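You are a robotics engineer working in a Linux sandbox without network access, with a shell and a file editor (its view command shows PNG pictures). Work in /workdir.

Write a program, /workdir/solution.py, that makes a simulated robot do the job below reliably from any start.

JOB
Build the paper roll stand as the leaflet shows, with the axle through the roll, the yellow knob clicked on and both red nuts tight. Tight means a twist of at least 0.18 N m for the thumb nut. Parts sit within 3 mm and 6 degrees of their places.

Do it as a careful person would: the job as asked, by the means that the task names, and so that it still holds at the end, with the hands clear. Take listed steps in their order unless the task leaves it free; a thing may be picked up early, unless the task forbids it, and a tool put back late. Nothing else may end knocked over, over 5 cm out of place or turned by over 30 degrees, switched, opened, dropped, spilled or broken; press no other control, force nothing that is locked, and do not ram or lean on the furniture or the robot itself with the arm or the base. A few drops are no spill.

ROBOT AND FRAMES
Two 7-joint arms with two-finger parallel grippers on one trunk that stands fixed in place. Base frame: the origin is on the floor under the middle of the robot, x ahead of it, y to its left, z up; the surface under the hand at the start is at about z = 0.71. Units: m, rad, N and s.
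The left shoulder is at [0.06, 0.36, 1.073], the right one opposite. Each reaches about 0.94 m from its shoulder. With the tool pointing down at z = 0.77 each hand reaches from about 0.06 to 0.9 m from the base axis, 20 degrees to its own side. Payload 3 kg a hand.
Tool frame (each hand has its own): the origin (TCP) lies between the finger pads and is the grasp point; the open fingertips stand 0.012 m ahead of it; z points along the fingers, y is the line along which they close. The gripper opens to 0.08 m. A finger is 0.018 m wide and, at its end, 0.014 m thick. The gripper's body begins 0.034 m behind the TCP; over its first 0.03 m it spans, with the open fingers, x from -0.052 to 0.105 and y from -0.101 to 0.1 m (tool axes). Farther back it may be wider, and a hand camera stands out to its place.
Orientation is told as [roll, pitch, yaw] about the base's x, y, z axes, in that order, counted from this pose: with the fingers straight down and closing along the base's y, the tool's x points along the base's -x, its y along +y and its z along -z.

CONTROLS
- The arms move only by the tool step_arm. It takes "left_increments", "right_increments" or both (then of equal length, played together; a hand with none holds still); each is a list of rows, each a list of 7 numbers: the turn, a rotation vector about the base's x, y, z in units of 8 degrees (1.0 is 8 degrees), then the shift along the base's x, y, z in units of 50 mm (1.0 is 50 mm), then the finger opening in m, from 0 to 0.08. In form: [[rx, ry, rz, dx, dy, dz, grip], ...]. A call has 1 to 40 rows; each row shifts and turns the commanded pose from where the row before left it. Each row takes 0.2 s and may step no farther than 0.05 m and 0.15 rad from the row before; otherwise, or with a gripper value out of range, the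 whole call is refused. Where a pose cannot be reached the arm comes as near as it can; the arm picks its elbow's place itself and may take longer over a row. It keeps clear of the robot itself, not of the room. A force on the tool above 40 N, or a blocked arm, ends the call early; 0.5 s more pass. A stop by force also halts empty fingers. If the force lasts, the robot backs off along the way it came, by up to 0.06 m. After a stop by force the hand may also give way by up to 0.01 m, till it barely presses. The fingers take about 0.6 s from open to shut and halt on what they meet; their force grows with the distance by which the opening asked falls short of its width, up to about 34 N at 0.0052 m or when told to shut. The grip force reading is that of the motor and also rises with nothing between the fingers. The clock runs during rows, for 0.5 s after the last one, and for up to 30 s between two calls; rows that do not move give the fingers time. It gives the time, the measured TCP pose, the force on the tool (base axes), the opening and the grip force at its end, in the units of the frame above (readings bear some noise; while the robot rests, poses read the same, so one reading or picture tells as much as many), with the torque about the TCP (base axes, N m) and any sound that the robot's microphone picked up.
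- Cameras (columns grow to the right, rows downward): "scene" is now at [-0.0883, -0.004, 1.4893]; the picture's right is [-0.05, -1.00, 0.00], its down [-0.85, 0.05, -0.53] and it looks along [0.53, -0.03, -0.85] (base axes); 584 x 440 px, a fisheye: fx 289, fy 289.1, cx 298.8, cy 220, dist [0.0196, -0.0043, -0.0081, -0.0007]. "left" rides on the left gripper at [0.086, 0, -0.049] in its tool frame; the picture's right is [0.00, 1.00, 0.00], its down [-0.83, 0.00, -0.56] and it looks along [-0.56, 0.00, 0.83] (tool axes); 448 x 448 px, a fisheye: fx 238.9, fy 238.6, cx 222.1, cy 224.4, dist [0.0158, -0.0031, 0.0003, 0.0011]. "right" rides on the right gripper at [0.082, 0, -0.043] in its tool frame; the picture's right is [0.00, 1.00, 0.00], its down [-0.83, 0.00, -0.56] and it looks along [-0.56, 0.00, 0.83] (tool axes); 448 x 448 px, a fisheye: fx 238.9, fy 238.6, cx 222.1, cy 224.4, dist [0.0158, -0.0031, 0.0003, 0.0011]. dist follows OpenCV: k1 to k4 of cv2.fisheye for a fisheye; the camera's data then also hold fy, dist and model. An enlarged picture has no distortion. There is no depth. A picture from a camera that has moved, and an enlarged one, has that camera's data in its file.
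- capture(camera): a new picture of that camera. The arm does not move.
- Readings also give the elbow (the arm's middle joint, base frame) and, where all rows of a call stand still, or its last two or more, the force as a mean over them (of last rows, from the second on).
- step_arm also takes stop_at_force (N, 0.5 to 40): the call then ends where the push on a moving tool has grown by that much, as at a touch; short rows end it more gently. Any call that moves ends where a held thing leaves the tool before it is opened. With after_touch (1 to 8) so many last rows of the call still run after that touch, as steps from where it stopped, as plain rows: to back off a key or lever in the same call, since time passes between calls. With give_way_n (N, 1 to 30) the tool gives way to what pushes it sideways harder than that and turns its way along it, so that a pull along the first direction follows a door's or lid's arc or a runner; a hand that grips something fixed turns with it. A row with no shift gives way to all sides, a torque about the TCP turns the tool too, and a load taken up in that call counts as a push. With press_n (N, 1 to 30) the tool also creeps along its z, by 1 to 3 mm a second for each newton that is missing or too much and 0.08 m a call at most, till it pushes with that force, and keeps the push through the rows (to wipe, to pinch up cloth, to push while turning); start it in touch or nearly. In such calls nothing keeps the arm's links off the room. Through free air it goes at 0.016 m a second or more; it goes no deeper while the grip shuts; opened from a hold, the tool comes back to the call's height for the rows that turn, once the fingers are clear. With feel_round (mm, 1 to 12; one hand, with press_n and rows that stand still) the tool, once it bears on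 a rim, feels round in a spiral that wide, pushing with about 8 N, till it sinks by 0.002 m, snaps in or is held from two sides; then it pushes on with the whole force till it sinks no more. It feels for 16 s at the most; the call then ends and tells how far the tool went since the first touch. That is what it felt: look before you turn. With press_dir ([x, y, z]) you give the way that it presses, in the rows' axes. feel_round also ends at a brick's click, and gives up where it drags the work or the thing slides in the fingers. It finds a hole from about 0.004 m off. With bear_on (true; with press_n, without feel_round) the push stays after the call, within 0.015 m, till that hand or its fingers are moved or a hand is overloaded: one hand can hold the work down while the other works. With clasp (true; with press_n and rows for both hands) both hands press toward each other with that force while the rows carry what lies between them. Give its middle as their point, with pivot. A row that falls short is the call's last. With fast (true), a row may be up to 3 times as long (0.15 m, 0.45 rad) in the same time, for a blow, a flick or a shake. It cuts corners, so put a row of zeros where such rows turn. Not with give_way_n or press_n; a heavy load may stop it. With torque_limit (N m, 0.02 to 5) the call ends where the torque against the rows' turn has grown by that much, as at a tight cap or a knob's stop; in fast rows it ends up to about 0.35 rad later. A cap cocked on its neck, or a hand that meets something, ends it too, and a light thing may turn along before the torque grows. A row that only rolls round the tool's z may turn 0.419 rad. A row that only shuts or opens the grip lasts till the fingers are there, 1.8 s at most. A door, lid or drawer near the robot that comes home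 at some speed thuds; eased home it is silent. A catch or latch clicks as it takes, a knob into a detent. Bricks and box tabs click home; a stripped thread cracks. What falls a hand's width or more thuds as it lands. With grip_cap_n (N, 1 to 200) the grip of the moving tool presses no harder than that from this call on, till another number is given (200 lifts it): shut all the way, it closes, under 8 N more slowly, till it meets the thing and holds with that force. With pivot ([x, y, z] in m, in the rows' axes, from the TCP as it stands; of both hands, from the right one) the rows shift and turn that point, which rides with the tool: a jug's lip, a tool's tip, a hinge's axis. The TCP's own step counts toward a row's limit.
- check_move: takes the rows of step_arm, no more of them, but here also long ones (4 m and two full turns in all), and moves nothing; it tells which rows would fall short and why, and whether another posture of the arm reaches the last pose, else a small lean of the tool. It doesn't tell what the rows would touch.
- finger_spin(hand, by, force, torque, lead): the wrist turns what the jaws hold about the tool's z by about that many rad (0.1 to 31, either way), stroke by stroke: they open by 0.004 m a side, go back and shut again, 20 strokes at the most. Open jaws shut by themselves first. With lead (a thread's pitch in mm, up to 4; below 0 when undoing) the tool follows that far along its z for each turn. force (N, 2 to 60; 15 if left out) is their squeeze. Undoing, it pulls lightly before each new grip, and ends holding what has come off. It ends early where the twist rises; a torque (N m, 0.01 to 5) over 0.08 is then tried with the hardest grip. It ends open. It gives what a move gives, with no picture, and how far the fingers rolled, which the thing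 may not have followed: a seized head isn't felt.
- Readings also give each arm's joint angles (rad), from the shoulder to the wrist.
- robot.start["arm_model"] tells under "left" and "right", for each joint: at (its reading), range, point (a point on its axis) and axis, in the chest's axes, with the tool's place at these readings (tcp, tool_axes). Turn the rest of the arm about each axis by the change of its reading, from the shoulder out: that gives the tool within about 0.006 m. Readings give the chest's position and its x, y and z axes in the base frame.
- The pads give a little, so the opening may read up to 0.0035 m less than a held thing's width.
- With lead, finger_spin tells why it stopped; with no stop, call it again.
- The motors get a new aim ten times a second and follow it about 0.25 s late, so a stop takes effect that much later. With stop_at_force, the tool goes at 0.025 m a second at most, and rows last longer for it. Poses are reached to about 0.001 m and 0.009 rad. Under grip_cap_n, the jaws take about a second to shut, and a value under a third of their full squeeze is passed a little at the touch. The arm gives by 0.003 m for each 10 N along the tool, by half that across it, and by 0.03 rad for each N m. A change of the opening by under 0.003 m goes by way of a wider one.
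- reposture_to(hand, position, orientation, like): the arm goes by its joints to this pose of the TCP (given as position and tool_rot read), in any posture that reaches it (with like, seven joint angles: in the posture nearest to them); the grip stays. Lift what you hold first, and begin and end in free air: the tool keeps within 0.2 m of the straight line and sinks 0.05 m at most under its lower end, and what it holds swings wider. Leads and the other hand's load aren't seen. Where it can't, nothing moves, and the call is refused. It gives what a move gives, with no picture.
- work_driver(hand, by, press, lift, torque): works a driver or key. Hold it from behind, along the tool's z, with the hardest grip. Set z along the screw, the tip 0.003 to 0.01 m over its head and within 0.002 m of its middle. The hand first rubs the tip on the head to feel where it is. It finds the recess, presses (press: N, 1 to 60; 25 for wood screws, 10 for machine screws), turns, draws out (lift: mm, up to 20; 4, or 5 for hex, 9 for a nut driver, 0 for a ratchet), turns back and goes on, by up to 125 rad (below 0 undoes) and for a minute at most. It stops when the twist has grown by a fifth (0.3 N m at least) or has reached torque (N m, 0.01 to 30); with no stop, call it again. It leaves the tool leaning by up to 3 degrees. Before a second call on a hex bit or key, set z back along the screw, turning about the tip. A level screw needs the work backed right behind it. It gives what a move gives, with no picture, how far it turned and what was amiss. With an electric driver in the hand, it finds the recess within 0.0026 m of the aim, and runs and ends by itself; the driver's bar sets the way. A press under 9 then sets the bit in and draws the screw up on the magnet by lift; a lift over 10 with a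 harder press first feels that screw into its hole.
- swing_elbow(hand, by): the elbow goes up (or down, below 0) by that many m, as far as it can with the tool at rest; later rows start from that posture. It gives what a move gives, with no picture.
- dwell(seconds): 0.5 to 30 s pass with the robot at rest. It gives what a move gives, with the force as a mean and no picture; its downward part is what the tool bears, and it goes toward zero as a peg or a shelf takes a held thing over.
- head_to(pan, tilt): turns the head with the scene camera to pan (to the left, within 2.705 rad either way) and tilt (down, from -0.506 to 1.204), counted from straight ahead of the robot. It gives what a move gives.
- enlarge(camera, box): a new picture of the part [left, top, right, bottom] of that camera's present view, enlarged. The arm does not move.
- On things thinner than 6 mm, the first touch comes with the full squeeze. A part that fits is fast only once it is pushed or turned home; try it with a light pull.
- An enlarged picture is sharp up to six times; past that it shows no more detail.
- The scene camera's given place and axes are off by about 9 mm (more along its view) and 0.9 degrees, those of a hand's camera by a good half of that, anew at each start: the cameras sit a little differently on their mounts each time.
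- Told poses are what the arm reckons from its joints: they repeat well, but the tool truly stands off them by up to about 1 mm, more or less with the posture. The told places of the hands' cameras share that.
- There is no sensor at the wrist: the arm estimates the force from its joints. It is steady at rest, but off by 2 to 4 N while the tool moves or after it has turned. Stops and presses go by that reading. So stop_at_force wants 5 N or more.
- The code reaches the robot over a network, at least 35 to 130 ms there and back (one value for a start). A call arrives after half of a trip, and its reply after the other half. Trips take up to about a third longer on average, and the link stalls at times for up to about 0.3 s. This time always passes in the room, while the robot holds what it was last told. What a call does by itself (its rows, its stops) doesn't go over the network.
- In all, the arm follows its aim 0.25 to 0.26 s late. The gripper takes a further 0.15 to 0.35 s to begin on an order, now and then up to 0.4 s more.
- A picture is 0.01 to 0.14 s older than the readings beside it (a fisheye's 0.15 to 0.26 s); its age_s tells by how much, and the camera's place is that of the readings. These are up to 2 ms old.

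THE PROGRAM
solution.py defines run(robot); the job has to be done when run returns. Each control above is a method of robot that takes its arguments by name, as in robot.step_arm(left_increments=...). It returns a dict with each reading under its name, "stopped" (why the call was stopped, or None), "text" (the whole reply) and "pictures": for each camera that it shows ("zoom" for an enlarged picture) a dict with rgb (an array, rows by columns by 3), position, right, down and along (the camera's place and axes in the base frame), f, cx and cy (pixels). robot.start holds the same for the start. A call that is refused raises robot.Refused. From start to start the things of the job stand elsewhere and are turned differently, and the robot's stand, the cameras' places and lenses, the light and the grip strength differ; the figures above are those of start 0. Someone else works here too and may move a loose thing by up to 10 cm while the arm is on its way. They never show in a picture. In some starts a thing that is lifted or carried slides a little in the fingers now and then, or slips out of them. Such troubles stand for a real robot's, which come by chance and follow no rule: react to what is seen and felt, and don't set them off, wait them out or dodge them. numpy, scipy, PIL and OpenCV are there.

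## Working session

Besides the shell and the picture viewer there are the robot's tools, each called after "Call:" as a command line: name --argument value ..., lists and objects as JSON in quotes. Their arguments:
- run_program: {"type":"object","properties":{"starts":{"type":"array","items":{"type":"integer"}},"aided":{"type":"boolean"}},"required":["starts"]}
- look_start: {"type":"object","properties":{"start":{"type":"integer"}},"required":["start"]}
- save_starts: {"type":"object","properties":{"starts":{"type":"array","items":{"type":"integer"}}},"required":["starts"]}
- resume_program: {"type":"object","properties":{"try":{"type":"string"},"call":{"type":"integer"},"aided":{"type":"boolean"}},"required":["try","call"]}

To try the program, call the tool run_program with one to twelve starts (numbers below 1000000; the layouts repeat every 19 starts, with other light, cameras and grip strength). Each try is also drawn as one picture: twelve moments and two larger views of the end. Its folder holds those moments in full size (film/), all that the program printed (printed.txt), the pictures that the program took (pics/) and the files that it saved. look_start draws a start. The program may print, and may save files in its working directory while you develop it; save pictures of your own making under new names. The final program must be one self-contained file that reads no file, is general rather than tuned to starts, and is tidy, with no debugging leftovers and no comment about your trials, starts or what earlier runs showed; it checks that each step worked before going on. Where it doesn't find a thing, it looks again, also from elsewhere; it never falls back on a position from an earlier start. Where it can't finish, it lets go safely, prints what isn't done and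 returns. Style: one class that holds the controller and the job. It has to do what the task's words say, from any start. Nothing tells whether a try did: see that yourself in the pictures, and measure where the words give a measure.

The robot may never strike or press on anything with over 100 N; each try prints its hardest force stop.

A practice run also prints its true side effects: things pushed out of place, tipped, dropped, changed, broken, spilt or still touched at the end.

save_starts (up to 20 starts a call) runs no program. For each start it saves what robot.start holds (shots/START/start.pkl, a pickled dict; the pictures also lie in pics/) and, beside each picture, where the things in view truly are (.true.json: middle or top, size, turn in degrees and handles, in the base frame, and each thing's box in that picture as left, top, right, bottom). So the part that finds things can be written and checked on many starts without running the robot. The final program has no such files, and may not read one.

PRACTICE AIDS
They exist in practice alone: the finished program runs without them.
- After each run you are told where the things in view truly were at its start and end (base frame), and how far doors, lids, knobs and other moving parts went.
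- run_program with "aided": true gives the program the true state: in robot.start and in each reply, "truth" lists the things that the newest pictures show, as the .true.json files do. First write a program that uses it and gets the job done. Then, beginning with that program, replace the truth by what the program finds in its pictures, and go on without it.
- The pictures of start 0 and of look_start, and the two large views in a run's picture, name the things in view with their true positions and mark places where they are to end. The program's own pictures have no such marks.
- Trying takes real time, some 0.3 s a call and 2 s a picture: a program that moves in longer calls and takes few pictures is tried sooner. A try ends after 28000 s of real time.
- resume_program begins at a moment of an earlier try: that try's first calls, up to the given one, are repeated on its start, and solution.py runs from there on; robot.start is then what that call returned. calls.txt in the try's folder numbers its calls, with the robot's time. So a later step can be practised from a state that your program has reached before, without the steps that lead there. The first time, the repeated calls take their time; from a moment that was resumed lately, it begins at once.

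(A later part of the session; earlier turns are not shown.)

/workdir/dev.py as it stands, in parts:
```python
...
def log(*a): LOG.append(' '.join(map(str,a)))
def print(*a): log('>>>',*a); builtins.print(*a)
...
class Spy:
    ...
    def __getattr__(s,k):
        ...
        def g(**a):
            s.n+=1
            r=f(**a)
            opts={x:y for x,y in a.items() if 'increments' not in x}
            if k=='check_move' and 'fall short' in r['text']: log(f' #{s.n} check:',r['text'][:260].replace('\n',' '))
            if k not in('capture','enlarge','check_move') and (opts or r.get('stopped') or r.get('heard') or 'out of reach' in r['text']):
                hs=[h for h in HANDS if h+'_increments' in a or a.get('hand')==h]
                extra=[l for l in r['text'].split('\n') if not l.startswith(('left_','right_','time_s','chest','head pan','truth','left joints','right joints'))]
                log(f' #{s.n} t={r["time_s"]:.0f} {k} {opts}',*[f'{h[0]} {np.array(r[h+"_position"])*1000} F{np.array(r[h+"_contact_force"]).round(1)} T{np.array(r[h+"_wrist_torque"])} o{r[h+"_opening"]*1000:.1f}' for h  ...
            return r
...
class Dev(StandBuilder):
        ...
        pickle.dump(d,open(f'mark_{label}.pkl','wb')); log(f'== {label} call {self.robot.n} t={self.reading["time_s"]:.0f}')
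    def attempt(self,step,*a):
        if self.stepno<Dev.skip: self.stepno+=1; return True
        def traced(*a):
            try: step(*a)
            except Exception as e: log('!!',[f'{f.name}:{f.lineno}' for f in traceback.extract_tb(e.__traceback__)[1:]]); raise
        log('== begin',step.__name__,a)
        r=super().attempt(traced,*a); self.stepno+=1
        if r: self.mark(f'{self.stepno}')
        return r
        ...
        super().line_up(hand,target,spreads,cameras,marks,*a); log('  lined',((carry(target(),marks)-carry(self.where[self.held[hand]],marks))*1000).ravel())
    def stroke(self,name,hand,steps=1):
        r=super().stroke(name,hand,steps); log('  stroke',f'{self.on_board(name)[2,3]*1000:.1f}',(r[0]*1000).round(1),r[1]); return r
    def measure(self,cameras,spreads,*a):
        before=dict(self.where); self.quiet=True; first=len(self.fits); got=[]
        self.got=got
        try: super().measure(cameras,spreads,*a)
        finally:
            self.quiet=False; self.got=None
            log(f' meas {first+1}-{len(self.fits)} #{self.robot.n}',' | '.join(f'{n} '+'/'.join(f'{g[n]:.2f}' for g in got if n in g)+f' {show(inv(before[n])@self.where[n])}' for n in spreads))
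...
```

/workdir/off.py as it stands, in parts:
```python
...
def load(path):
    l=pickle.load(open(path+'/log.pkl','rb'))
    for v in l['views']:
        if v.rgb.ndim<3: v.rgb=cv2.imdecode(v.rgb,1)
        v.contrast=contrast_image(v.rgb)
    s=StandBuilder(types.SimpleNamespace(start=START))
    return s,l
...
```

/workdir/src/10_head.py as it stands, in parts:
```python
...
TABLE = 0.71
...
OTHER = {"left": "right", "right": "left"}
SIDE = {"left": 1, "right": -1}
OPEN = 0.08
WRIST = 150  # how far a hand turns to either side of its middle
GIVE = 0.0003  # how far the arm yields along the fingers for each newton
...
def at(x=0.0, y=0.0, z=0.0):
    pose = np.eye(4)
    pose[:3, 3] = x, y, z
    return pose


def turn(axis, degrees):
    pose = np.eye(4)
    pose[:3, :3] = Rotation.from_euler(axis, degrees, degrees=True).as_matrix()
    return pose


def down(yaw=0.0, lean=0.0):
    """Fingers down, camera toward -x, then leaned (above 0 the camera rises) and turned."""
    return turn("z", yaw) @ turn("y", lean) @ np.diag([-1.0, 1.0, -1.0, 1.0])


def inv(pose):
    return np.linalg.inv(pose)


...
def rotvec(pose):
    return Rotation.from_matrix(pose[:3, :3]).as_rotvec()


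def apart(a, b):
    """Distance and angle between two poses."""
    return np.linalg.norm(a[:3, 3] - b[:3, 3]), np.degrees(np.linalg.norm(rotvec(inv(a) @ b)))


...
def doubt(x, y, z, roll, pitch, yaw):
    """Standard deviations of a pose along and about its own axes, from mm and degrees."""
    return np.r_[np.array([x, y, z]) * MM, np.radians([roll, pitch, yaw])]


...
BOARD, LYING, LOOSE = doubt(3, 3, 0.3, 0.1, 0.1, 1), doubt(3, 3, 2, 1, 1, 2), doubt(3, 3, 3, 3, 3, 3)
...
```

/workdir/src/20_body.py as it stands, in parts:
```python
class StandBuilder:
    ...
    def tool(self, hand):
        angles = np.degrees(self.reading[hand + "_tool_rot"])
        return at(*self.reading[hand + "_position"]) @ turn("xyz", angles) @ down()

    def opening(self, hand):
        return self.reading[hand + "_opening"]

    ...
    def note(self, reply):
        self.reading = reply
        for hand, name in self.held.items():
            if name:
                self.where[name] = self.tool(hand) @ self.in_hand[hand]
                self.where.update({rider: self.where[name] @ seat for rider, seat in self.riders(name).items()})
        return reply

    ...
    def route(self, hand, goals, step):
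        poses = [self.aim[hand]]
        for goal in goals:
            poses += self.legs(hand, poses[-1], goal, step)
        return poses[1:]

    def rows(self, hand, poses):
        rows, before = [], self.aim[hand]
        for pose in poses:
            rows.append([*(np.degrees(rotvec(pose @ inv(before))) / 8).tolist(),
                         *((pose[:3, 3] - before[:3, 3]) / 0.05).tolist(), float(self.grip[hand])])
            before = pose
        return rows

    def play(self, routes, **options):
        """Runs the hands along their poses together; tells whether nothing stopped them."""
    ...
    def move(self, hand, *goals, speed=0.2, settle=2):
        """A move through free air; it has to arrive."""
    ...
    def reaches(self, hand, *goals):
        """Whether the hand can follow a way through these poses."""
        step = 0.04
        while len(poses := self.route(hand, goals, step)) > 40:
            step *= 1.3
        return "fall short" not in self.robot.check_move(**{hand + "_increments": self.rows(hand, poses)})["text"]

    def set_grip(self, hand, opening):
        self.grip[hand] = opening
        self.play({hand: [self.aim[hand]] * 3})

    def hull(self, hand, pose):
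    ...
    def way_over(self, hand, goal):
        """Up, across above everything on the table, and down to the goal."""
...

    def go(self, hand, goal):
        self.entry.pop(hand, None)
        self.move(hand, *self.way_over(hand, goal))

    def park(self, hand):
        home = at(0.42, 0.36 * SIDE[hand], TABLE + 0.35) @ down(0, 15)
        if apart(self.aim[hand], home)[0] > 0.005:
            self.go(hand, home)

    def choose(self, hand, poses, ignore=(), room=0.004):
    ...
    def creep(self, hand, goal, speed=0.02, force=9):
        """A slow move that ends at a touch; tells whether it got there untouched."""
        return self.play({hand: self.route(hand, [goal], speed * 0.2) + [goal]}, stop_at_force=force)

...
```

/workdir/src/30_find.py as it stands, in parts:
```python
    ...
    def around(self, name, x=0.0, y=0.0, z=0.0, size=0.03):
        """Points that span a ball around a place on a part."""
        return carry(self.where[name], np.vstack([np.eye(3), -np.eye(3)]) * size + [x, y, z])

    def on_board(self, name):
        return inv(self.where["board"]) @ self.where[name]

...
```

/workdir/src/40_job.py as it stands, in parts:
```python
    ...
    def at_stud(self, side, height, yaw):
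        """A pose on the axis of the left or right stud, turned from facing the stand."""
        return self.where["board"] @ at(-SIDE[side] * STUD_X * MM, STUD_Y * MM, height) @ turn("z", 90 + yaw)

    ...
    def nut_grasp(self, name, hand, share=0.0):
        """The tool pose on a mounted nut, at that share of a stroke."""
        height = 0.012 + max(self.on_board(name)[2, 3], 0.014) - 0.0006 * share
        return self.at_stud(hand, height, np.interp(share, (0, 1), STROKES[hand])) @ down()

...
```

```bash
cd /workdir && ls runs/024_start1/mark*; grep -n "==\|!!\|>>>" runs/024_start1/log.txt | cut -c1-200 | head -50; python3 - <<'E'
import pickle,glob,numpy as np
for r in (0,1,2,5,6,7):
    for f in sorted(glob.glob(f'/workdir/runs/024_start{r}/mark_*.pkl')):
        try:
            d=pickle.load(open(f,'rb'))
        except Exception as e: print(e); break
        if r in(0,1): print(f[-22:],d['calls'],np.round(d['reading']['left_joint angles'],1),np.round(d['reading']['right_joint angles'],1))
E
head -c 600 runs/024_start1/calls.txt
```

```text
runs/024_start1/mark_1.pkl
runs/024_start1/mark_2.pkl
runs/024_start1/mark_3.pkl
runs/024_start1/mark_4.pkl
runs/024_start1/mark_5.pkl
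runs/024_start1/mark_T1.pkl
runs/024_start1/mark_T10.pkl
runs/024_start1/mark_T2.pkl
runs/024_start1/mark_T3.pkl
runs/024_start1/mark_T4.pkl
runs/024_start1/mark_T5.pkl
runs/024_start1/mark_T6.pkl
runs/024_start1/mark_T7.pkl
runs/024_start1/mark_T8.pkl
runs/024_start1/mark_T9.pkl
1:== begin survey ()
19:== 1 call 39 t=80
20:== begin mount_fork ('fork1',)
35:== 2 call 74 t=135
36:== begin turn_board ()
37:== 3 call 74 t=135
38:== begin mount_fork ('fork2',)
54:== 4 call 116 t=198
55:== begin mount_roll ()
82:== 5 call 171 t=277
83:== begin mount_knob ()
86:!! ['mount_knob:1146', 'take:885', 'go:466', 'move:421']
87:>>> Trouble: the right hand did not arrive (it fell short).
88:== T1 call 177 t=288
92:>>> Trouble: the right hand did not arrive (it fell short).
93:== T2 call 183 t=297
97:>>> Trouble: the right hand did not arrive (it fell short).
98:== T3 call 186 t=301
102:>>> Trouble: the right hand did not arrive (it fell short).
103:== T4 call 189 t=305
107:>>> Trouble: the right hand did not arrive (it fell short).
108:== T5 call 192 t=310
112:>>> Trouble: the right hand did not arrive (it fell short).
113:== begin clear_hands ()
115:!! ['clear_hands:1315', 'park:471', 'go:466', 'move:421']
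116:>>> Trouble: the right hand did not arrive (it fell short).
117:== T6 call 196 t=314
121:>>> Trouble: the right hand did not arrive (it fell short).
122:== T7 call 199 t=319
126:>>> Trouble: the right hand did not arrive (it fell short).
127:== T8 call 202 t=323
131:>>> Trouble: the right hand did not arrive (it fell short).
132:== T9 call 205 t=327
136:>>> Trouble: the right hand did not arrive (it fell short).
137:== T10 call 208 t=331
141:>>> Trouble: the right hand did not arrive (it fell short).
142:>>> Not done: the knob, the ledge, the bar, setting on the right nut, tightening the right nut, setting on the left nut, tightening the left nut.
/024_start0/mark_1.pkl 30 [ 0.3 -0.4 -0.3  2.5 -0.1  1.3  0.1] [ 0.3 -0.4 -0.3  2.5 -0.1  1.3  0.1]
024_start0/mark_10.pkl 506 [-0.4 -0.4  0.3  2.5  0.1  1.3 -0.1] [ 0.7  0.3 -0.1  2.7  0.1  0.2  0.8]
024_start0/mark_11.pkl 531 [-0.4 -0.4  0.3  2.5  0.1  1.3 -0.1] [ 1.2  0.6 -0.2  2.1  0.3  0.5  1.3]
024_start0/mark_12.pkl 699 [-0.3  0.4  0.7  2.6 -0.8  0.4  0.3] [ 0.8 -0.5 -0.7  2.5 -0.3  1.4  0.3]
024_start0/mark_13.pkl 700 [-0.8 -0.6  0.7  2.5  0.3  1.4 -0.3] [ 0.8 -0.5 -0.7  2.5 -0.3  1.4  0.3]
/024_start0/mark_2.pkl 64 [ 1.3  0.2 -0.4  2.6  0.2  0.4  0.5] [ 0.1 -0.4 -0.1  2.5 -0.   1.3  0. ]
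/024_start0/mark_3.pkl 78 [ 0.7  0.1 -0.2  2.4  0.   0.6 -1.1] [ 0.1 -0.4 -0.1  2.5 -0.   1.3  0. ]
/024_start0/mark_4.pkl 116 [ 1.   0.6 -0.2  1.8  0.2  0.7 -0.8] [-0.1 -0.4  0.1  2.5  0.   1.3 -0. ]
/024_start0/mark_5.pkl 173 [ 1.   0.5 -0.3  2.1  0.2  0.6 -1. ] [-0.1 -0.4  0.1  2.5  0.   1.3 -0. ]
/024_start0/mark_6.pkl 214 [-0.5  0.5  0.9  2.5  0.9  0.2 -2. ] [ 0.2 -0.4 -0.2  2.5 -0.1  1.3  0.1]
/024_start0/mark_7.pkl 243 [ 0.1  0.3  0.6  2.2 -0.3  0.7 -0.7] [ 0.6 -0.3 -0.2  2.9  0.2  0.3 -0.5]
/024_start0/mark_8.pkl 277 [-0.2  0.4  0.5  2.6  1.7  0.7  0.2] [ 0.6 -0.  -0.1  2.8  0.1  0.2 -0.3]
/024_start0/mark_9.pkl 298 [-0.4 -0.4  0.3  2.5  0.1  1.3 -0.1] [ 0.8  0.4 -0.1  2.6  0.4  0.1  0.1]
/024_start1/mark_1.pkl 39 [ 0.2 -0.4 -0.2  2.5 -0.1  1.3  0.1] [ 0.4 -0.4 -0.3  2.5 -0.1  1.3  0.1]
/024_start1/mark_2.pkl 74 [ 0.9  0.5 -0.6  2.1  0.5  0.6 -1.6] [-0.4 -0.4  0.4  2.5  0.1  1.3 -0.1]
/024_start1/mark_3.pkl 74 [ 0.9  0.5 -0.6  2.1  0.5  0.6 -1.6] [-0.4 -0.4  0.4  2.5  0.1  1.3 -0.1]
/024_start1/mark_4.pkl 116 [ 1.1  0.8 -0.6  1.7  0.5  0.8 -1.2] [-2.3  0.5  2.4  2.5 -0.3  1.4  0.3]
/024_start1/mark_5.pkl 171 [ 0.9  0.6 -0.4  1.9  0.3  0.7 -1.3] [-2.3  0.6  2.4  2.5 -0.3  1.4  0.3]
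024_start1/mark_T1.pkl 177 [ 0.7 -0.5 -0.6  2.5 -0.2  1.4  0.2] [-2.7 -0.1  2.9  2.7 -2.1 -0.1  2.1]
24_start1/mark_T10.pkl 208 [ 0.7 -0.5 -0.6  2.5 -0.2  1.4  0.2] [-2.2  0.3  2.4  3.  -1.1  0.2  1. ]
024_start1/mark_T2.pkl 183 [ 0.7 -0.5 -0.6  2.5 -0.2  1.4  0.2] [-2.2  0.3  2.4  3.  -1.1  0.2  1. ]
024_start1/mark_T3.pkl 186 [ 0.7 -0.5 -0.6  2.5 -0.2  1.4  0.2] [-2.2  0.3  2.4  3.  -1.1  0.2  1. ]
024_start1/mark_T4.pkl 189 [ 0.7 -0.5 -0.6  2.5 -0.2  1.4  0.2] [-2.2  0.3  2.4  3.  -1.1  0.2  1. ]
024_start1/mark_T5.pkl 192 [ 0.7 -0.5 -0.6  2.5 -0.2  1.4  0.2] [-2.2  0.3  2.4  3.  -1.1  0.2  1. ]
024_start1/mark_T6.pkl 196 [ 0.7 -0.5 -0.6  2.5 -0.2  1.4  0.2] [-2.2  0.3  2.4  3.  -1.1  0.2  1. ]
024_start1/mark_T7.pkl 199 [ 0.7 -0.5 -0.6  2.5 -0.2  1.4  0.2] [-2.2  0.3  2.4  3.  -1.1  0.2  1. ]
024_start1/mark_T8.pkl 202 [ 0.7 -0.5 -0.6  2.5 -0.2  1.4  0.2] [-2.2  0.3  2.4  3.  -1.1  0.2  1. ]
024_start1/mark_T9.pkl 205 [ 0.7 -0.5 -0.6  2.5 -0.2  1.4  0.2] [-2.2  0.3  2.4  3.  -1.1  0.2  1. ]
1 2.0 s step_arm
2 5.0 s step_arm
3 6.2 s step_arm
4 6.3 s capture
5 10.5 s step_arm
6 10.6 s capture
7 13.6 s check_move
8 16.6 s step_arm
9 16.7 s enlarge
10 17.1 s check_move
11 21.3 s step_arm
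12 21.4 s enlarge
13 21.5 s check_move
14 26.3 s step_arm
15 26.4 s capture
16 29.8 s step_arm
17 30.9 s step_arm
18 31.1 s check_move
19 34.9 s step_arm
20 34.9 s enlarge
21 35.1 s check_move
22 39.3 s step_arm
23 39.4 s enlarge
24 39.5 s check_move
25 44.4 s step_arm
26 45.5 s step_arm
27 45.6 s capture
28 49.8 s step_arm
29 51.2 s step_arm
30 51.3 s capture
31 57.1 s step_arm
32 57.2 s capture
33 
```

```bash
cd /workdir && grep -h "finger_spin" runs/0[012]*/log.txt runs/0[012]*/printed.txt 2>/dev/null | cut -c1-520 | head -30; grep -l finger_spin runs/*/calls.txt
```

```text
 #329 t=508 finger_spin {'hand': 'right', 'by': 1.25, 'lead': 1, 'torque': 0.25, 'force': 15} r [ 408.4 -138.3  756.7] F[ 1.2 -1.  -0.2] T[0.21 0.21 0.09] o42.5 fingers rolled: 1.257 strokes: 2
 #331 t=518 finger_spin {'hand': 'right', 'by': 1.25, 'lead': 1, 'torque': 0.25, 'force': 15} r [ 408.6 -138.1  756.6] F[-1.  -1.7 -0.7] T[0.38 0.06 0.05] o41.8 fingers rolled: 1.257 strokes: 2
 #333 t=529 finger_spin {'hand': 'right', 'by': 1.25, 'lead': 1, 'torque': 0.25, 'force': 15} r [ 408.3 -138.1  756.5] F[ 0.3 -0.4 -0.1] T[ 0.36  0.12 -0.02] o42.0 fingers rolled: 1.257 strokes: 2
 #335 t=540 finger_spin {'hand': 'right', 'by': 1.25, 'lead': 1, 'torque': 0.25, 'force': 15} r [ 408.  -137.9  757.2] F[ 0.2 -2.   0.6] T[0.44 0.07 0.16] o42.5 fingers rolled: 1.257 strokes: 2
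 #338 t=551 finger_spin {'hand': 'right', 'by': 1.25, 'lead': 1, 'torque': 0.25, 'force': 15} r [ 409.5 -138.4  757.3] F[-0.4 -2.6  0.4] T[0.47 0.04 0.22] o40.8 fingers rolled: 1.257 strokes: 2
 #340 t=561 finger_spin {'hand': 'right', 'by': 1.25, 'lead': 1, 'torque': 0.25, 'force': 15} r [ 408.6 -138.2  757.2] F[-0.9 -1.5 -1. ] T[ 0.24 -0.06 -0.01] o42.5 fingers rolled: 1.257 strokes: 2
 #342 t=572 finger_spin {'hand': 'right', 'by': 1.25, 'lead': 1, 'torque': 0.25, 'force': 15} r [ 408.1 -137.9  756.5] F[-1.2 -1.2  0. ] T[ 0.33 -0.15  0.05] o41.8 fingers rolled: 1.257 strokes: 2
 #344 t=582 finger_spin {'hand': 'right', 'by': 1.25, 'lead': 1, 'torque': 0.25, 'force': 15} r [ 409.  -138.4  757.1] F[-1.2 -0.5  0. ] T[ 0.17 -0.1   0.11] o42.5 fingers rolled: 1.257 strokes: 2
 #347 t=593 finger_spin {'hand': 'right', 'by': 1.25, 'lead': 1, 'torque': 0.25, 'force': 15} r [ 407.7 -137.8  757.1] F[ 1.  -2.5  0.4] T[0.32 0.11 0.13] o41.8 fingers rolled: 1.257 strokes: 2
 #349 t=603 finger_spin {'hand': 'right', 'by': 1.25, 'lead': 1, 'torque': 0.25, 'force': 15} r [ 409.4 -138.6  757.5] F[ 0.  -1.  -0.5] T[0.32 0.05 0.21] o42.5 fingers rolled: 1.257 strokes: 2
 #351 t=614 finger_spin {'hand': 'right', 'by': 1.25, 'lead': 1, 'torque': 0.25, 'force': 15} r [ 408.6 -137.2  757.2] F[-0.2 -1.5 -1. ] T[ 0.43 -0.04  0.  ] o41.8 fingers rolled: 1.257 strokes: 2
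 #353 t=625 finger_spin {'hand': 'right', 'by': 1.25, 'lead': 1, 'torque': 0.25, 'force': 15} r [ 407.9 -138.1  756.8] F[-0.4 -1.8  0.6] T[0.43 0.09 0.06] o42.5 fingers rolled: 1.257 strokes: 2
 #357 t=637 finger_spin {'hand': 'right', 'by': 1.25, 'lead': 1, 'torque': 0.25, 'force': 15} r [ 408.2 -138.4  756.4] F[-1.4 -0.3 -0.3] T[ 0.23 -0.22  0.07] o41.8 fingers rolled: 1.257 strokes: 2
 #359 t=648 finger_spin {'hand': 'right', 'by': 1.25, 'lead': 1, 'torque': 0.25, 'force': 15} r [ 408.8 -138.3  757.7] F[ 1.  -0.1  1. ] T[0.17 0.26 0.12] o42.5 fingers rolled: 1.257 strokes: 2
 #362 t=660 finger_spin {'hand': 'right', 'by': 1.25, 'lead': 1, 'torque': 0.25, 'force': 15} r [ 407.9 -138.1  756.6] F[-2.1  0.4  0.5] T[ 0.08 -0.12  0.11] o41.5 fingers rolled: 1.257 strokes: 2
 #364 t=670 finger_spin {'hand': 'right', 'by': 1.25, 'lead': 1, 'torque': 0.25, 'force': 15} r [ 408.4 -138.2  757.1] F[ 0.1 -0.2 -1. ] T[0.08 0.15 0.05] o42.3 fingers rolled: 1.257 strokes: 2
 #368 t=682 finger_spin {'hand': 'right', 'by': 1.25, 'lead': 1, 'torque': 0.25, 'force': 15} r [ 407.3 -137.9  756.4] F[-0.2 -0.9 -0.2] T[0.18 0.   0.18] o42.3 fingers rolled: 1.257 strokes: 2
 #370 t=692 finger_spin {'hand': 'right', 'by': 1.25, 'lead': 1, 'torque': 0.25, 'force': 15} r [ 408.8 -138.2  757.7] F[-1.  -0.7  0.2] T[ 0.25 -0.07  0.13] o41.5 fingers rolled: 1.257 strokes: 2
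 #372 t=703 finger_spin {'hand': 'right', 'by': 1.25, 'lead': 1, 'torque': 0.25, 'force': 15} r [ 407.7 -138.1  757.5] F[-1.8 -1.3 -0.2] T[ 0.25 -0.03  0.14] o42.5 fingers rolled: 1.257 strokes: 2
 #374 t=714 finger_spin {'hand': 'right', 'by': 1.25, 'lead': 1, 'torque': 0.25, 'force': 15} r [ 407.7 -138.1  757.8] F[ 0.  -0.1 -0.4] T[0.19 0.04 0.17] o40.8 fingers rolled: 1.257 strokes: 2
 #377 t=724 finger_spin {'hand': 'right', 'by': 1.25, 'lead': 1, 'torque': 0.25, 'force': 15} r [ 407.8 -138.3  757.2] F[-0.8  0.2 -0.3] T[0.27 0.01 0.21] o42.5 fingers rolled: 1.257 strokes: 2
 #379 t=735 finger_spin {'hand': 'right', 'by': 1.25, 'lead': 1, 'torque': 0.25, 'force': 15} r [ 407.8 -138.3  756.9] F[-1.4 -0.7  0.5] T[0.3  0.01 0.22] o41.8 fingers rolled: 1.257 strokes: 2
 #381 t=746 finger_spin {'hand': 'right', 'by': 1.25, 'lead': 1, 'torque': 0.25, 'force': 15} r [ 407.6 -138.3  756.8] F[-1.9 -1.3  0. ] T[0.2  0.03 0.13] o42.0 fingers rolled: 1.257 strokes: 2
 #384 t=757 finger_spin {'hand': 'right', 'by': 1.25, 'lead': 1, 'torque': 0.25, 'force': 15} r [ 408.  -138.4  757. ] F[-0.8 -0.1  0.5] T[0.14 0.02 0.14] o42.5 fingers rolled: 1.257 strokes: 2
 #387 t=768 finger_spin {'hand': 'right', 'by': 1.25, 'lead': 1, 'torque': 0.25, 'force': 15} r [ 406.5 -137.7  757.2] F[-0.1 -0.6 -0.2] T[0.25 0.1  0.08] o40.5 fingers rolled: 1.257 strokes: 2
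 #389 t=779 finger_spin {'hand': 'right', 'by': 1.25, 'lead': 1, 'torque': 0.25, 'force': 15} r [ 407.8 -138.1  756.8] F[-0.8 -3.3 -0.3] T[0.57 0.   0.16] o42.5 fingers rolled: 1.257 strokes: 2
 #391 t=790 finger_spin {'hand': 'right', 'by': 1.25, 'lead': 1, 'torque': 0.25, 'force': 15} r [ 408.4 -138.1  757.1] F[-1.7 -1.2  1.8] T[ 0.32 -0.09  0.26] o41.5 fingers rolled: 1.257 strokes: 2
 #393 t=810 finger_spin {'hand': 'right', 'by': 1.25, 'lead': 1, 'torque': 0.25, 'force': 15} r [ 407.4 -137.9  757.3] F[-1.2 -1.1 -0.3] T[ 0.12 -0.08  0.02] o43.0 fingers rolled: 1.257 strokes: 2
 #396 t=830 finger_spin {'hand': 'right', 'by': 1.25, 'lead': 1, 'torque': 0.25, 'force': 15} r [ 406.5 -138.3  756.5] F[-0.2 -0.4 -0.6] T[0.07 0.22 0.07] o41.5 fingers rolled: 1.257 strokes: 3
 #398 t=850 finger_spin {'hand': 'right', 'by': 1.25, 'lead': 1, 'torque': 0.25, 'force': 15} r [ 406.6 -137.8  757.6] F[-0.1 -1.8 -0.4] T[ 0.39 -0.1   0.17] o41.5 fingers rolled: 1.257 strokes: 3
runs/020_start0/calls.txt
runs/021_start0/calls.txt
runs/022_start0/calls.txt
```

```bash
cd /workdir && sed -n '/== 11/,/== 12/p' runs/024_start0/log.txt | cut -c1-200 | tail -14; echo; grep "stroke.*\[.* .* .* .*\]" runs/024_start5/log.txt | cut -c1-200 | head -24
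```

```text
  stroke 13.3 [27.] [0.11]
  stroke 13.3 [26.5] [0.04]
  stroke 13.3 [26.] [0.06]
  stroke 13.3 [27.2] [0.17]
 meas 150-150 #641 nut2 0.89 [-0.2  0.1 -1.6] [-0.  0. -0.] | board 0.86 [-0.2 -0.3  0.2] [-0.  -0.1 -0. ]
  stroke 11.6 [25.5] [0.07]
  stroke 11.6 [27.] [0.07]
  stroke 11.6 [26.7] [-0.05]
  stroke 11.6 [25.7] [0.03]
 meas 151-151 #659 nut2 0.89 [-0.2 -0.3 -0.9] [0.1 0.  0. ] | board 0.85 [ 0.5  0.  -0.2] [-0.  0.  0.]
  stroke 10.8 [27. 27. 27. 27. 27. 27. 27. 27. 27.] [ 0.04  0.   -0.02  0.08 -0.04 -0.01  0.07 -0.01 -0.1 ]
  stroke 10.8 [25.5 25.5 25.5 25.5 25.5 25.5 25.5 25.5 25.5] [ 0.03  0.19  0.16  0.21 -0.14  0.34  0.45  0.56  0.59]
  stroke 10.8 [27.  26.2 25.3 26.  26.7 27.  27.  26.  25.3] [-0.07  0.08  0.31  0.5   0.39  0.1   0.01 -0.08  0.37]
== 12 call 699 t=1176

  stroke 10.6 [27.1 27.1 25.7 25.4 26.4 27.1 27.1 26.7 25.7] [ 0.36  0.08 -0.16  0.63  0.62  0.38  0.2   0.02 -0.1 ]
```

```bash
cd /workdir && grep -n -B3 -A3 "left the tool" runs/*/log.txt | cut -c1-330 | head -70
```

```text
runs/024_start5/log.txt-269- meas 162-162 #708 nut2 0.88 [-0.1 -0.9 -1. ] [0.1 0.1 0. ] | board 0.89 [1.  0.1 0. ] [0. 0. 0.]
runs/024_start5/log.txt-270-  stroke 11.8 [27.1] [0.5]
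runs/024_start5/log.txt-271-  stroke 11.8 [27.1] [0.51]
runs/024_start5/log.txt:272: #719 t=1279 step_arm {} l [443.4  45.2 755.7] F[ 1.1  0.7 -1.1] T[-0.02  0.14  0.07] o0.0 stopped in row 11 (left hand): the held thing left the tool; the commanded pose is now the measured one
runs/024_start5/log.txt-273-!! ['tighten:1291', 'stroke:1400', 'stroke:1269', 'play:405']
runs/024_start5/log.txt-274->>> Trouble: a part slipped out of the fingers.
runs/024_start5/log.txt-275-== T3 call 719 t=1279
--
runs/024_start6/log.txt-37- meas 19-21 #80 fork2 0.85/0.85/0.85 [-0.4 -0.6  0.6] [-0.5 -0.   0.1]
runs/024_start6/log.txt-38- meas 22-24 #82 fork2 0.83/0.83/0.83 [ 0.1  0.  -0.2] [ 0.  -0.1 -0. ]
runs/024_start6/log.txt-39- #83 t=148 step_arm {'stop_at_force': 9} l [449.5  13.6 924.6] F[0.5 0.2 1.6] T[ 0.28 -0.07  0.11] o74.5 
runs/024_start6/log.txt:40: #90 t=161 step_arm {} l [544.9 -82.3 939.7] F[-0.7 -0.7  0.6] T[ 0.26 -0.33 -0.28] o0.0 heard: thud stopped in row 9 (left hand): the held thing left the tool; the commanded pose is now the measured one
runs/024_start6/log.txt-41-!! ['mount_fork:1000', 'go:466', 'move:413', 'play:405']
runs/024_start6/log.txt-42->>> Trouble: a part slipped out of the fingers.
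runs/024_start6/log.txt-43-== T1 call 90 t=161
```

```bash
cd /workdir && grep -n "slipped\|thud\|did not close" runs/*/log.txt runs/*/printed.txt | cut -c1-260 | head -20; sed -n 82,92p runs/024_start6/calls.txt; sed -n '25,60p' runs/024_start2/log.txt | cut -c1-200
```

```text
runs/024_start5/log.txt:274:>>> Trouble: a part slipped out of the fingers.
runs/024_start6/log.txt:40: #90 t=161 step_arm {} l [544.9 -82.3 939.7] F[-0.7 -0.7  0.6] T[ 0.26 -0.33 -0.28] o0.0 heard: thud stopped in row 9 (left hand): the held thing left the tool; the commanded pose is now the measured one
runs/024_start6/log.txt:42:>>> Trouble: a part slipped out of the fingers.
runs/024_start5/printed.txt:3:Trouble: a part slipped out of the fingers.
runs/024_start6/printed.txt:1:Trouble: a part slipped out of the fingers.
82 145.0 s enlarge
83 147.8 s step_arm
84 149.3 s step_arm
85 150.7 s step_arm
86 152.2 s step_arm
87 157.2 s step_arm
88 158.3 s step_arm
89 158.4 s check_move
90 160.8 s step_arm
91 162.8 s dwell
92 164.2 s step_arm
 meas 13-15 #59 fork1 0.82/0.82/0.82 [-0.  -0.3  0. ] [-0.  -0.2 -0.1] | board 0.82/0.82 [0.1 0.4 0. ] [ 0. -0.  0.]
 meas 16-18 #62 fork1 0.82/0.82/0.82 [-0.   0.5  0.1] [ 0.  0. -0.] | board 0.83/0.83 [ 0.  -0.4 -0. ] [-0.1 -0.  -0. ]
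 meas 19-21 #64 fork1 0.83/0.83/0.83 [-0.3 -0.2 -0.2] [-0.  -0.1  0. ] | board 0.82/0.82 [0.1 0.2 0. ] [-0. -0.  0.]
  lined [ 0.15  0.65 -0.14]
 #66 t=123 step_arm {'press_n': 10} l [649.3 172.4 807.8] F[-0.4  2.2 10.1] T[0.09 0.03 0.15] o53.1 
 #67 t=124 step_arm {'press_n': 12} l [649.3 172.6 807.8] F[-0.6  1.6 11.9] T[0.03 0.07 0.12] o53.1 
 meas 22-22 #71 fork1 0.84 [-0.4 -0.1 -0.1] [ 0.1 -0.7 -0. ] | board 0.88 [-0.  -0.2 -0. ] [-0.  0. -0.]
  seat fork1 [-0.6 -0.7  0.1] [ 0.2 -0.8  0.1]
== 2 call 71 t=129
== begin turn_board ()
== 3 call 71 t=129
== begin mount_fork ('fork2',)
 meas 23-23 #76 fork2 0.86 [ 0.9  3.1 -0.5] [ 0.3 -0.3 -0.5]
 meas 24-24 #78 fork2 0.85 [ 0.  -0.3  0.3] [ 0.  -0.  -0.1]
 #80 t=140 step_arm {'stop_at_force': 9} r [ 591.7 -235.9  729.1] F[ 0.6 -1.1 -0.5] T[ 0.09  0.05 -0.2 ] o72.0 
 meas 25-27 #86 fork2 0.87/0.86/0.86 [-0.9 -0.8  0.3] [-0.5  2.   0.3]
 meas 28-30 #88 fork2 0.84/0.84/0.84 [0.2 0.1 0.3] [-0.2 -0.2 -0. ]
 #89 t=158 step_arm {'stop_at_force': 9} l [450.2  14.9 922.9] F[ 1.  -0.5  0. ] T[ 0.01  0.1  -0.14] o74.3 
 meas 31-33 #97 fork2 0.89/0.89/0.89 [-0.9 -0.3  1.6] [1.1 0.3 0.3] | board 0.87/0.87 [-0.3  1.2  0.1] [ 0.  0. -0.]
 meas 34-36 #99 fork2 0.85/0.85/0.85 [ 0.7  0.1 -0.2] [-0.6 -0.4 -0.2] | board 0.87/0.87 [ 0.6  0.3 -0.2] [-0.  -0.  -0.2]
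 meas 37-39 #101 fork2 0.84/0.84/0.84 [ 0.1 -0.2 -0.3] [-0.   0.1  0. ] | board 0.87/0.87 [-0.4  0.1  0.1] [-0.  0. -0.]
  lined [0.27 0.34 0.28]
 #102 t=180 step_arm {'press_n': 10} l [671.  -57.5 807.1] F[0.1 2.1 9.2] T[ 0.31 -0.17  0.02] o53.1 
 #103 t=182 step_arm {'press_n': 12} l [671.  -57.8 807.1] F[-1.1  2.6 10.7] T[ 0.37 -0.13  0.04] o53.1 
 meas 40-40 #107 fork2 0.85 [-0.1  0.1 -0.5] [-0.3 -0.3 -0. ] | board 0.88 [ 0.1 -0.3  0. ] [-0.   0.   0.2]
  seat fork2 [-0.1 -0.6  0.5] [-0.5 -0.5  0.1]
== 4 call 107 t=186
== begin mount_roll ()
 meas 41-43 #111 roll 0.55/0.72/0.67 [ 7.9 -3.1  8.2] [0.  0.4 2.6]
 meas 44-44 #115 axle 0.84 [-1.2  1.3 -0.4] [0.  0.2 0.1]
 meas 45-45 #117 axle 0.80 [-0.  -0.4  0.3] [ 0. -0. -0.]
 #119 t=201 step_arm {'stop_at_force': 9} l [532.8 547.6 731.7] F[ 0.7 -0.3  1.4] T[ 0.23  0.01 -0.15] o46.2 
 #121 t=207 step_arm {} l [672.6 823.1 866. ] F[1.2 0.9 0.2] T[ 0.05  0.07 -0.15] o26.9 left hand out of reach, approached as far as the arm can: row 12 (row 12: the arm is stretched; short by 0.006 m
!! ['mount_roll:1114', 'thread_roll:1094', 'go:466', 'move:421']
>>> Trouble: the left hand did not arrive (it fell short).
== T1 call 121 t=207
```

```bash
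cd /workdir && rm -rf src_v2 && cp -r src src_v2 && python3 - <<'E'
import re
def sub(f,a,b,n=1):
    s=open(f).read(); assert s.count(a)>=1,(f,a); assert n!=1 or s.count(a)==1,(f,a,s.count(a)); open(f,'w').write(s.replace(a,b))
H,B,F,J=['src/'+x for x in('10_head.py','20_body.py','30_find.py','40_job.py')]
sub(H,'''WRIST = 150 ''','''POSTURE = [0.0, -0.41, 0.0, 2.48, 0.0, 1.33, 0.0]  # the joint angles of a parked arm
WRIST = 150 ''')
sub(B,'''        rows, before = [], self.aim[hand]
        for pose in poses:
''','''        """The rows that lead through these poses; a number among them sets the finger opening."""
        rows, before = [], self.aim[hand]
        for pose in poses:
            if np.isscalar(pose):
                self.grip[hand], pose = pose, before
''')
sub(B,'''        self.grip[hand] = opening
        self.play({hand: [self.aim[hand]] * 3})
''','''        self.play({hand: [opening, self.aim[hand], self.aim[hand]]}, grip_cap_n=200)
''')
sub(B,'''    def go(self, hand, goal):
        self.entry.pop(hand, None)
        self.move(hand, *self.way_over(hand, goal))

    def park(self, hand):
        home = at(0.42, 0.36 * SIDE[hand], TABLE + 0.35) @ down(0, 15)
        if apart(self.aim[hand], home)[0] > 0.005:
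            self.go(hand, home)
''','''    def twist(self, hand):
        """How far an arm has wound up about its shoulder, in rad."""
        return abs(self.reading[hand + "_joint angles"][2])

    def go(self, hand, goal):
        self.entry.pop(hand, None)
        self.move(hand, *self.way_over(hand, goal))
        if self.twist(hand) > 1.7:
            self.park(hand)
            self.move(hand, *self.way_over(hand, goal))

    def park(self, hand):
        """Takes a hand up and to its side, and unwinds the arm there."""
        self.entry.pop(hand, None)
        place = at(0.42, 0.36 * SIDE[hand], TABLE + 0.35) @ down(0, 15)
        if apart(self.aim[hand], place)[0] > 0.005:
            way = self.way_over(hand, place)
            way = way if self.reaches(hand, *way) else [at(z=0.06) @ way[0]]
            if not self.play({hand: self.route(hand, way, 0.04) + way[-1:] * 2}):
                raise RuntimeError(f"the {hand} hand met something")
        if apart(self.tool(hand), place)[0] > 0.005 or self.twist(hand) > 0.6:
            self.note(self.robot.reposture_to(hand=hand, position=place[:3, 3].tolist(),
                                              orientation=rotvec(place @ down()).tolist(), like=POSTURE))
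            self.aim[hand] = self.tool(hand)
''')
s=open(J).read()
a=s.index('    def stroke(self'); b=s.index('    def attempt(')
s=s[:a]+'''    def spin(self, name, hand, strokes):
        """Winds a nut on, with a grip so light that the fingers slip once it is seated."""
        self.move(hand, self.nut_grasp(name, hand), settle=1)
        poses = [self.aim[hand] @ turn("z", 24 * k) for k in range(4)]
        stroke = [0.0, *poses[1:], poses[3], 0.036, *poses[2::-1], poses[0]]
        if not self.play({hand: stroke * strokes}, grip_cap_n=10):
            raise RuntimeError(f"the {name} cannot be turned")

    def wrench(self, name, hand):
        """Turns a nut in small steps with the hardest grip until it resists; returns the twist that it took."""
        self.move(hand, self.nut_grasp(name, hand), settle=1)
        self.set_grip(hand, 0.0)
        openings, twists = [], [0.0, 0.0]
        for _ in range(12):
            if not self.play({hand: [self.aim[hand] @ turn("z", 6)] * 2}) or self.opening(hand) < 0.022:
                raise RuntimeError(f"the {name} cannot be turned")
            openings.append(self.opening(hand))
            twists.append(self.reading[hand + "_wrist_torque"][2])
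            forced_open = openings[-1] - min(openings) > 0.0007 and twists[-1] > 0.3
            if forced_open or np.mean(twists[-3:]) > 0.42:
                break
        self.set_grip(hand, 0.036)
        self.felt = openings, twists[2:], self.reading[hand + "_wrist_torque"][2]
        return twists[-1] - self.reading[hand + "_wrist_torque"][2]

    def tighten(self, name, hand):
        """Runs a nut down to the bar and turns it on until it takes well over the twist that is asked for."""
        self.park(OTHER[hand])
        self.set_grip(hand, 0.04)
        if apart(self.aim[hand], self.nut_grasp(name, hand))[0] > 0.02:
            self.go(hand, at(z=0.025) @ self.nut_grasp(name, hand))
            self.measure({hand: None}, {"board": BOARD})
            self.creep(hand, self.nut_grasp(name, hand))
        for _ in range(10):
            self.measure({hand: self.around(name, size=0.04)},
                         {name: doubt(0.2, 0.2, 2, 0.1, 0.1, 0.1), "board": BOARD / 2})
            height = self.on_board(name)[2, 3]
            self.mounted[name] = "board", inv(self.where["board"]) @ self.at_stud(hand, height, 0)
            self.spin(name, hand, 8 if height > 0.0125 else 4)
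            if height < 0.013 and self.wrench(name, hand) > 0.26:
                self.move(hand, at(z=0.04) @ self.aim[hand])
                return
        raise RuntimeError(f"the {name} does not get tight")

'''+s[b:]
open(J,'w').write(s)
s=open('dev.py').read()
a=s.index('    def stroke(self'); b=s.index('    def measure(')
s=s[:a]+'''    def wrench(self,name,hand):
        r=super().wrench(name,hand); log('  wrench',f'{self.on_board(name)[2,3]*1000:.1f}',(np.array(self.felt[0])*1000).round(1),np.array(self.felt[1]),self.felt[2],round(r,2)); return r
'''+s[b:]
s=s.replace("opts={x:y for x,y in a.items() if 'increments' not in x}","opts={x:y for x,y in a.items() if 'increments' not in x and y!=200 and x not in('position','orientation','like')}")
s=s.replace("""r[h+"_opening"]*1000:.1f}' for h in hs]""","""r[h+"_opening"]*1000:.1f}'+(str(np.array(r[h+'_joint angles'])) if k=='reposture_to' else '') for h in hs]""")
open('dev.py','w').write(s)
E
cat > t_nut.py <<'E'
def main(s):
    def tr():
        t=[x for x in s.reading.get('truth',[]) if 'nut' in x['name']]
        log('   truth',[(x['centre'],x.get('yaw')) for x in t])
    hand,name='right','nut1'
    s.park('left'); s.set_grip(hand,.04)
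    for i in range(9):
        s.measure({hand: s.around(name, size=0.04)}, {name: doubt(0.2, 0.2, 2, 0.1, 0.1, 0.1), "board": BOARD / 2})
        r=s.robot.capture(camera=hand); log('   truth',[(x['centre'],x.get('yaw')) for x in r.get('truth',[]) if 'nut' in x['name']])
        height = s.on_board(name)[2, 3]; log('height',height)
        s.mounted[name] = "board", inv(s.where["board"]) @ s.at_stud(hand, height, 0)
        s.spin(name, hand, 8 if height > 0.0125 else 4)
        r=s.robot.capture(camera=hand); log('   truth',[(x['centre'],x.get('yaw')) for x in r.get('truth',[]) if 'nut' in x['name']])
        if height<.013:
            w=s.wrench(name,hand)
            r=s.robot.capture(camera=hand); log('   truth',[(x['centre'],x.get('yaw')) for x in r.get('truth',[]) if 'nut' in x['name']])
            if w>.26: break
    s.move(hand, at(z=0.04) @ s.aim[hand]); s.park(hand)
E
python3 build.py t_nut.py runs/024_start0/mark_9.pkl
```

```text
resume at call 298
```

Call:
resume_program --try "024_start0" --call 298 --aided true

```text
start 0: the program ran to its end; ended at 620 s after 58 calls; force stops 0; side effects: none; picture: runs/025_start0/film.png
truly, at the start (base frame, m): roll stand board middle [0.476, -0.011, 0.731], turned -7.0 degrees; forked side piece middle [0.452, -0.285, 0.72], turned -62.0 degrees; forked side piece middle [0.441, -0.374, 0.72], turned -62.0 degrees; wooden axle middle [0.359, 0.353, 0.729], turned 179.0 degrees; drawing paper roll middle [0.427, 0.353, 0.742], turned 179.0 degrees; pen ledge middle [0.556, 0.392, 0.729], turned 95.0 degrees; paper clamp bar middle [0.309, 0.355, 0.726], turned -91.0 degrees; thumb nut middle [0.34, -0.158, 0.718], turned 0.0 degrees; thumb nut middle [0.489, -0.214, 0.718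], turned -143.0 degrees; axle knob middle [0.421, -0.204, 0.72], turned 9.0 degrees; pine green marker cap middle [0.737, -0.291, 0.826], turned -74.0 degrees; small black parts tray middle [0.408, -0.324, 0.715], turned -99.0 degrees; emerald green marker cap middle [0.683, -0.147, 0.716], turned -77.0 degrees; salmon marker cap middle [0.749, -0.28, 0.829], turned -101.0 degrees; rose pink marker cap middle [0.697, -0.139, 0.716], turned -79.0 degrees; yellow marker cap middle [0.762, -0.272, 0.825], turned -96.0 degrees
truly, at the end (base frame, m): roll stand board middle [0.452, -0.009, 0.731], turned -88.0 degrees; forked side piece middle [0.492, -0.123, 0.769], turned 92.0 degrees; forked side piece middle [0.484, 0.107, 0.769], turned 91.0 degrees; wooden axle middle [0.488, -0.005, 0.775], turned -178.0 degrees; drawing paper roll middle [0.488, -0.007, 0.771], turned -138.0 degrees; pen ledge middle [0.488, -0.008, 0.82], turned 92.0 degrees; paper clamp bar middle [0.4, -0.011, 0.735], turned -88.0 degrees; thumb nut middle [0.34, -0.158, 0.718], turned 0.0 degrees; thumb nut middle [0.404, -0.136, 0.748], turned 108.0 degrees; axle knob middle [0.493, -0.143, 0.775], turned -178.0 degrees; large black parts tray middle [0.434, 0.353, 0.719], turned -91.0 degrees; small black parts tray middle [0.408, -0.323, 0.715], turned -99.0 degrees; lilac marker cap middle [0.735, -0.331, 0.82], turned 26.0 degrees; pine green marker cap middle [0.737, -0.291, 0.826], turned -74.0 degrees; mint green marker cap middle [0.749, -0.323, 0.823], turned 41.0 degrees; salmon marker cap middle [0.749, -0.28, 0.829], turned -101.0 degrees
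```

```bash
cd /workdir; cut -c1-260 runs/025*/log.txt
```

```text
 meas 1-1 #300 nut1 0.86 [-0.  -0.3 -0.6] [-0.  0. -0.] | board 0.87 [0.4 0.4 0.4] [-0.  -0.1  0.2]
   truth [([0.34, -0.158, 0.718], 0.0), ([0.415, -0.141, 0.754], 151.0)]
height 0.015995991652673958
 #303 t=478 step_arm {'grip_cap_n': 10} r [ 414.6 -137.6  757.9] F[ 1.1  0.5 -1.8] T[-0.11  0.07  0.08] o35.7 
 #304 t=492 step_arm {'grip_cap_n': 10} r [ 415.1 -137.7  758. ] F[1.  1.4 1.3] T[-0.12  0.07  0.02] o35.7 
   truth [([0.34, -0.158, 0.718], 0.0), ([0.411, -0.139, 0.752], -63.0)]
 meas 2-2 #306 nut1 0.86 [-3.   0.9 -1.8] [-0.1 -0.1  0. ] | board 0.85 [-0.1 -1.7 -0.3] [-0.   0.1 -0.8]
   truth [([0.34, -0.158, 0.718], 0.0), ([0.411, -0.139, 0.752], -63.0)]
height 0.0146471378784373
 #309 t=508 step_arm {'grip_cap_n': 10} r [ 411.2 -137.1  756.4] F[0.3 0.9 0.8] T[-0.14 -0.13 -0.1 ] o36.0 
 #310 t=522 step_arm {'grip_cap_n': 10} r [ 411.5 -137.1  755.9] F[-0.8  1.1  0.5] T[-0.19 -0.19  0.12] o36.0 
   truth [([0.34, -0.158, 0.718], 0.0), ([0.409, -0.138, 0.751], 90.0)]
 meas 3-3 #312 nut1 0.86 [-2.   0.8 -1.4] [-0.1 -0.1  0. ] | board 0.84 [-0.4 -1.  -0.1] [ 0.1  0.  -0.5]
   truth [([0.34, -0.158, 0.718], 0.0), ([0.409, -0.138, 0.751], 90.0)]
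height 0.01348754816002573
 #315 t=538 step_arm {'grip_cap_n': 10} r [ 408.7 -136.1  755.5] F[-2.4 -0.5 -0.6] T[ 0.07 -0.27  0.06] o35.5 
 #316 t=554 step_arm {'grip_cap_n': 10} r [ 409.1 -136.1  755.7] F[-0.4  0.   0.9] T[-0.1  -0.05  0.03] o35.7 
   truth [([0.34, -0.158, 0.718], 0.0), ([0.407, -0.137, 0.749], -128.0)]
 meas 4-4 #318 nut1 0.87 [-2.   1.1 -1.5] [-0.1  0.  -0. ] | board 0.83 [-0.7 -1.  -0. ] [ 0.   0.  -0.4]
   truth [([0.34, -0.158, 0.718], 0.0), ([0.407, -0.137, 0.749], -128.0)]
height 0.011996651446624762
 #321 t=569 step_arm {'grip_cap_n': 10} r [ 406.9 -135.9  755.6] F[-0.8  1.3  0.2] T[-0.23 -0.1   0.02] o36.0 
   truth [([0.34, -0.158, 0.718], 0.0), ([0.405, -0.136, 0.748], -46.0)]
  wrench 12.0 [26.5 26.5 26.5 26.5 26.5 26.5 26.5 26.5 26.5 26.5 26.5 26.2] [ 0.    0.    0.04  0.06 -0.04 -0.11  0.06  0.01  0.19  0.14  0.14  0.21] 0.16 0.05
   truth [([0.34, -0.158, 0.718], 0.0), ([0.406, -0.137, 0.748], -120.0)]
 meas 5-5 #340 nut1 0.84 [-0.4  2.3 -1.4] [-0.1 -0.   0. ] | board 0.88 [-1.5 -0.7  0.5] [-0.1 -0.1 -0.2]
   truth [([0.34, -0.158, 0.718], 0.0), ([0.406, -0.137, 0.748], -120.0)]
height 0.009747176150819103
 #343 t=606 step_arm {'grip_cap_n': 10} r [ 405.8 -134.6  756.9] F[-0.9  1.1 -0.7] T[-0.21 -0.23 -0.14] o35.5 
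   truth [([0.34, -0.158, 0.718], 0.0), ([0.403, -0.135, 0.748], 129.0)]
  wrench 9.7 [25.7 25.7 25.7 26.  26.7] [0.26 0.22 0.41 0.34 0.38] 0.0 0.38
   truth [([0.34, -0.158, 0.718], 0.0), ([0.404, -0.136, 0.748], 108.0)]
```

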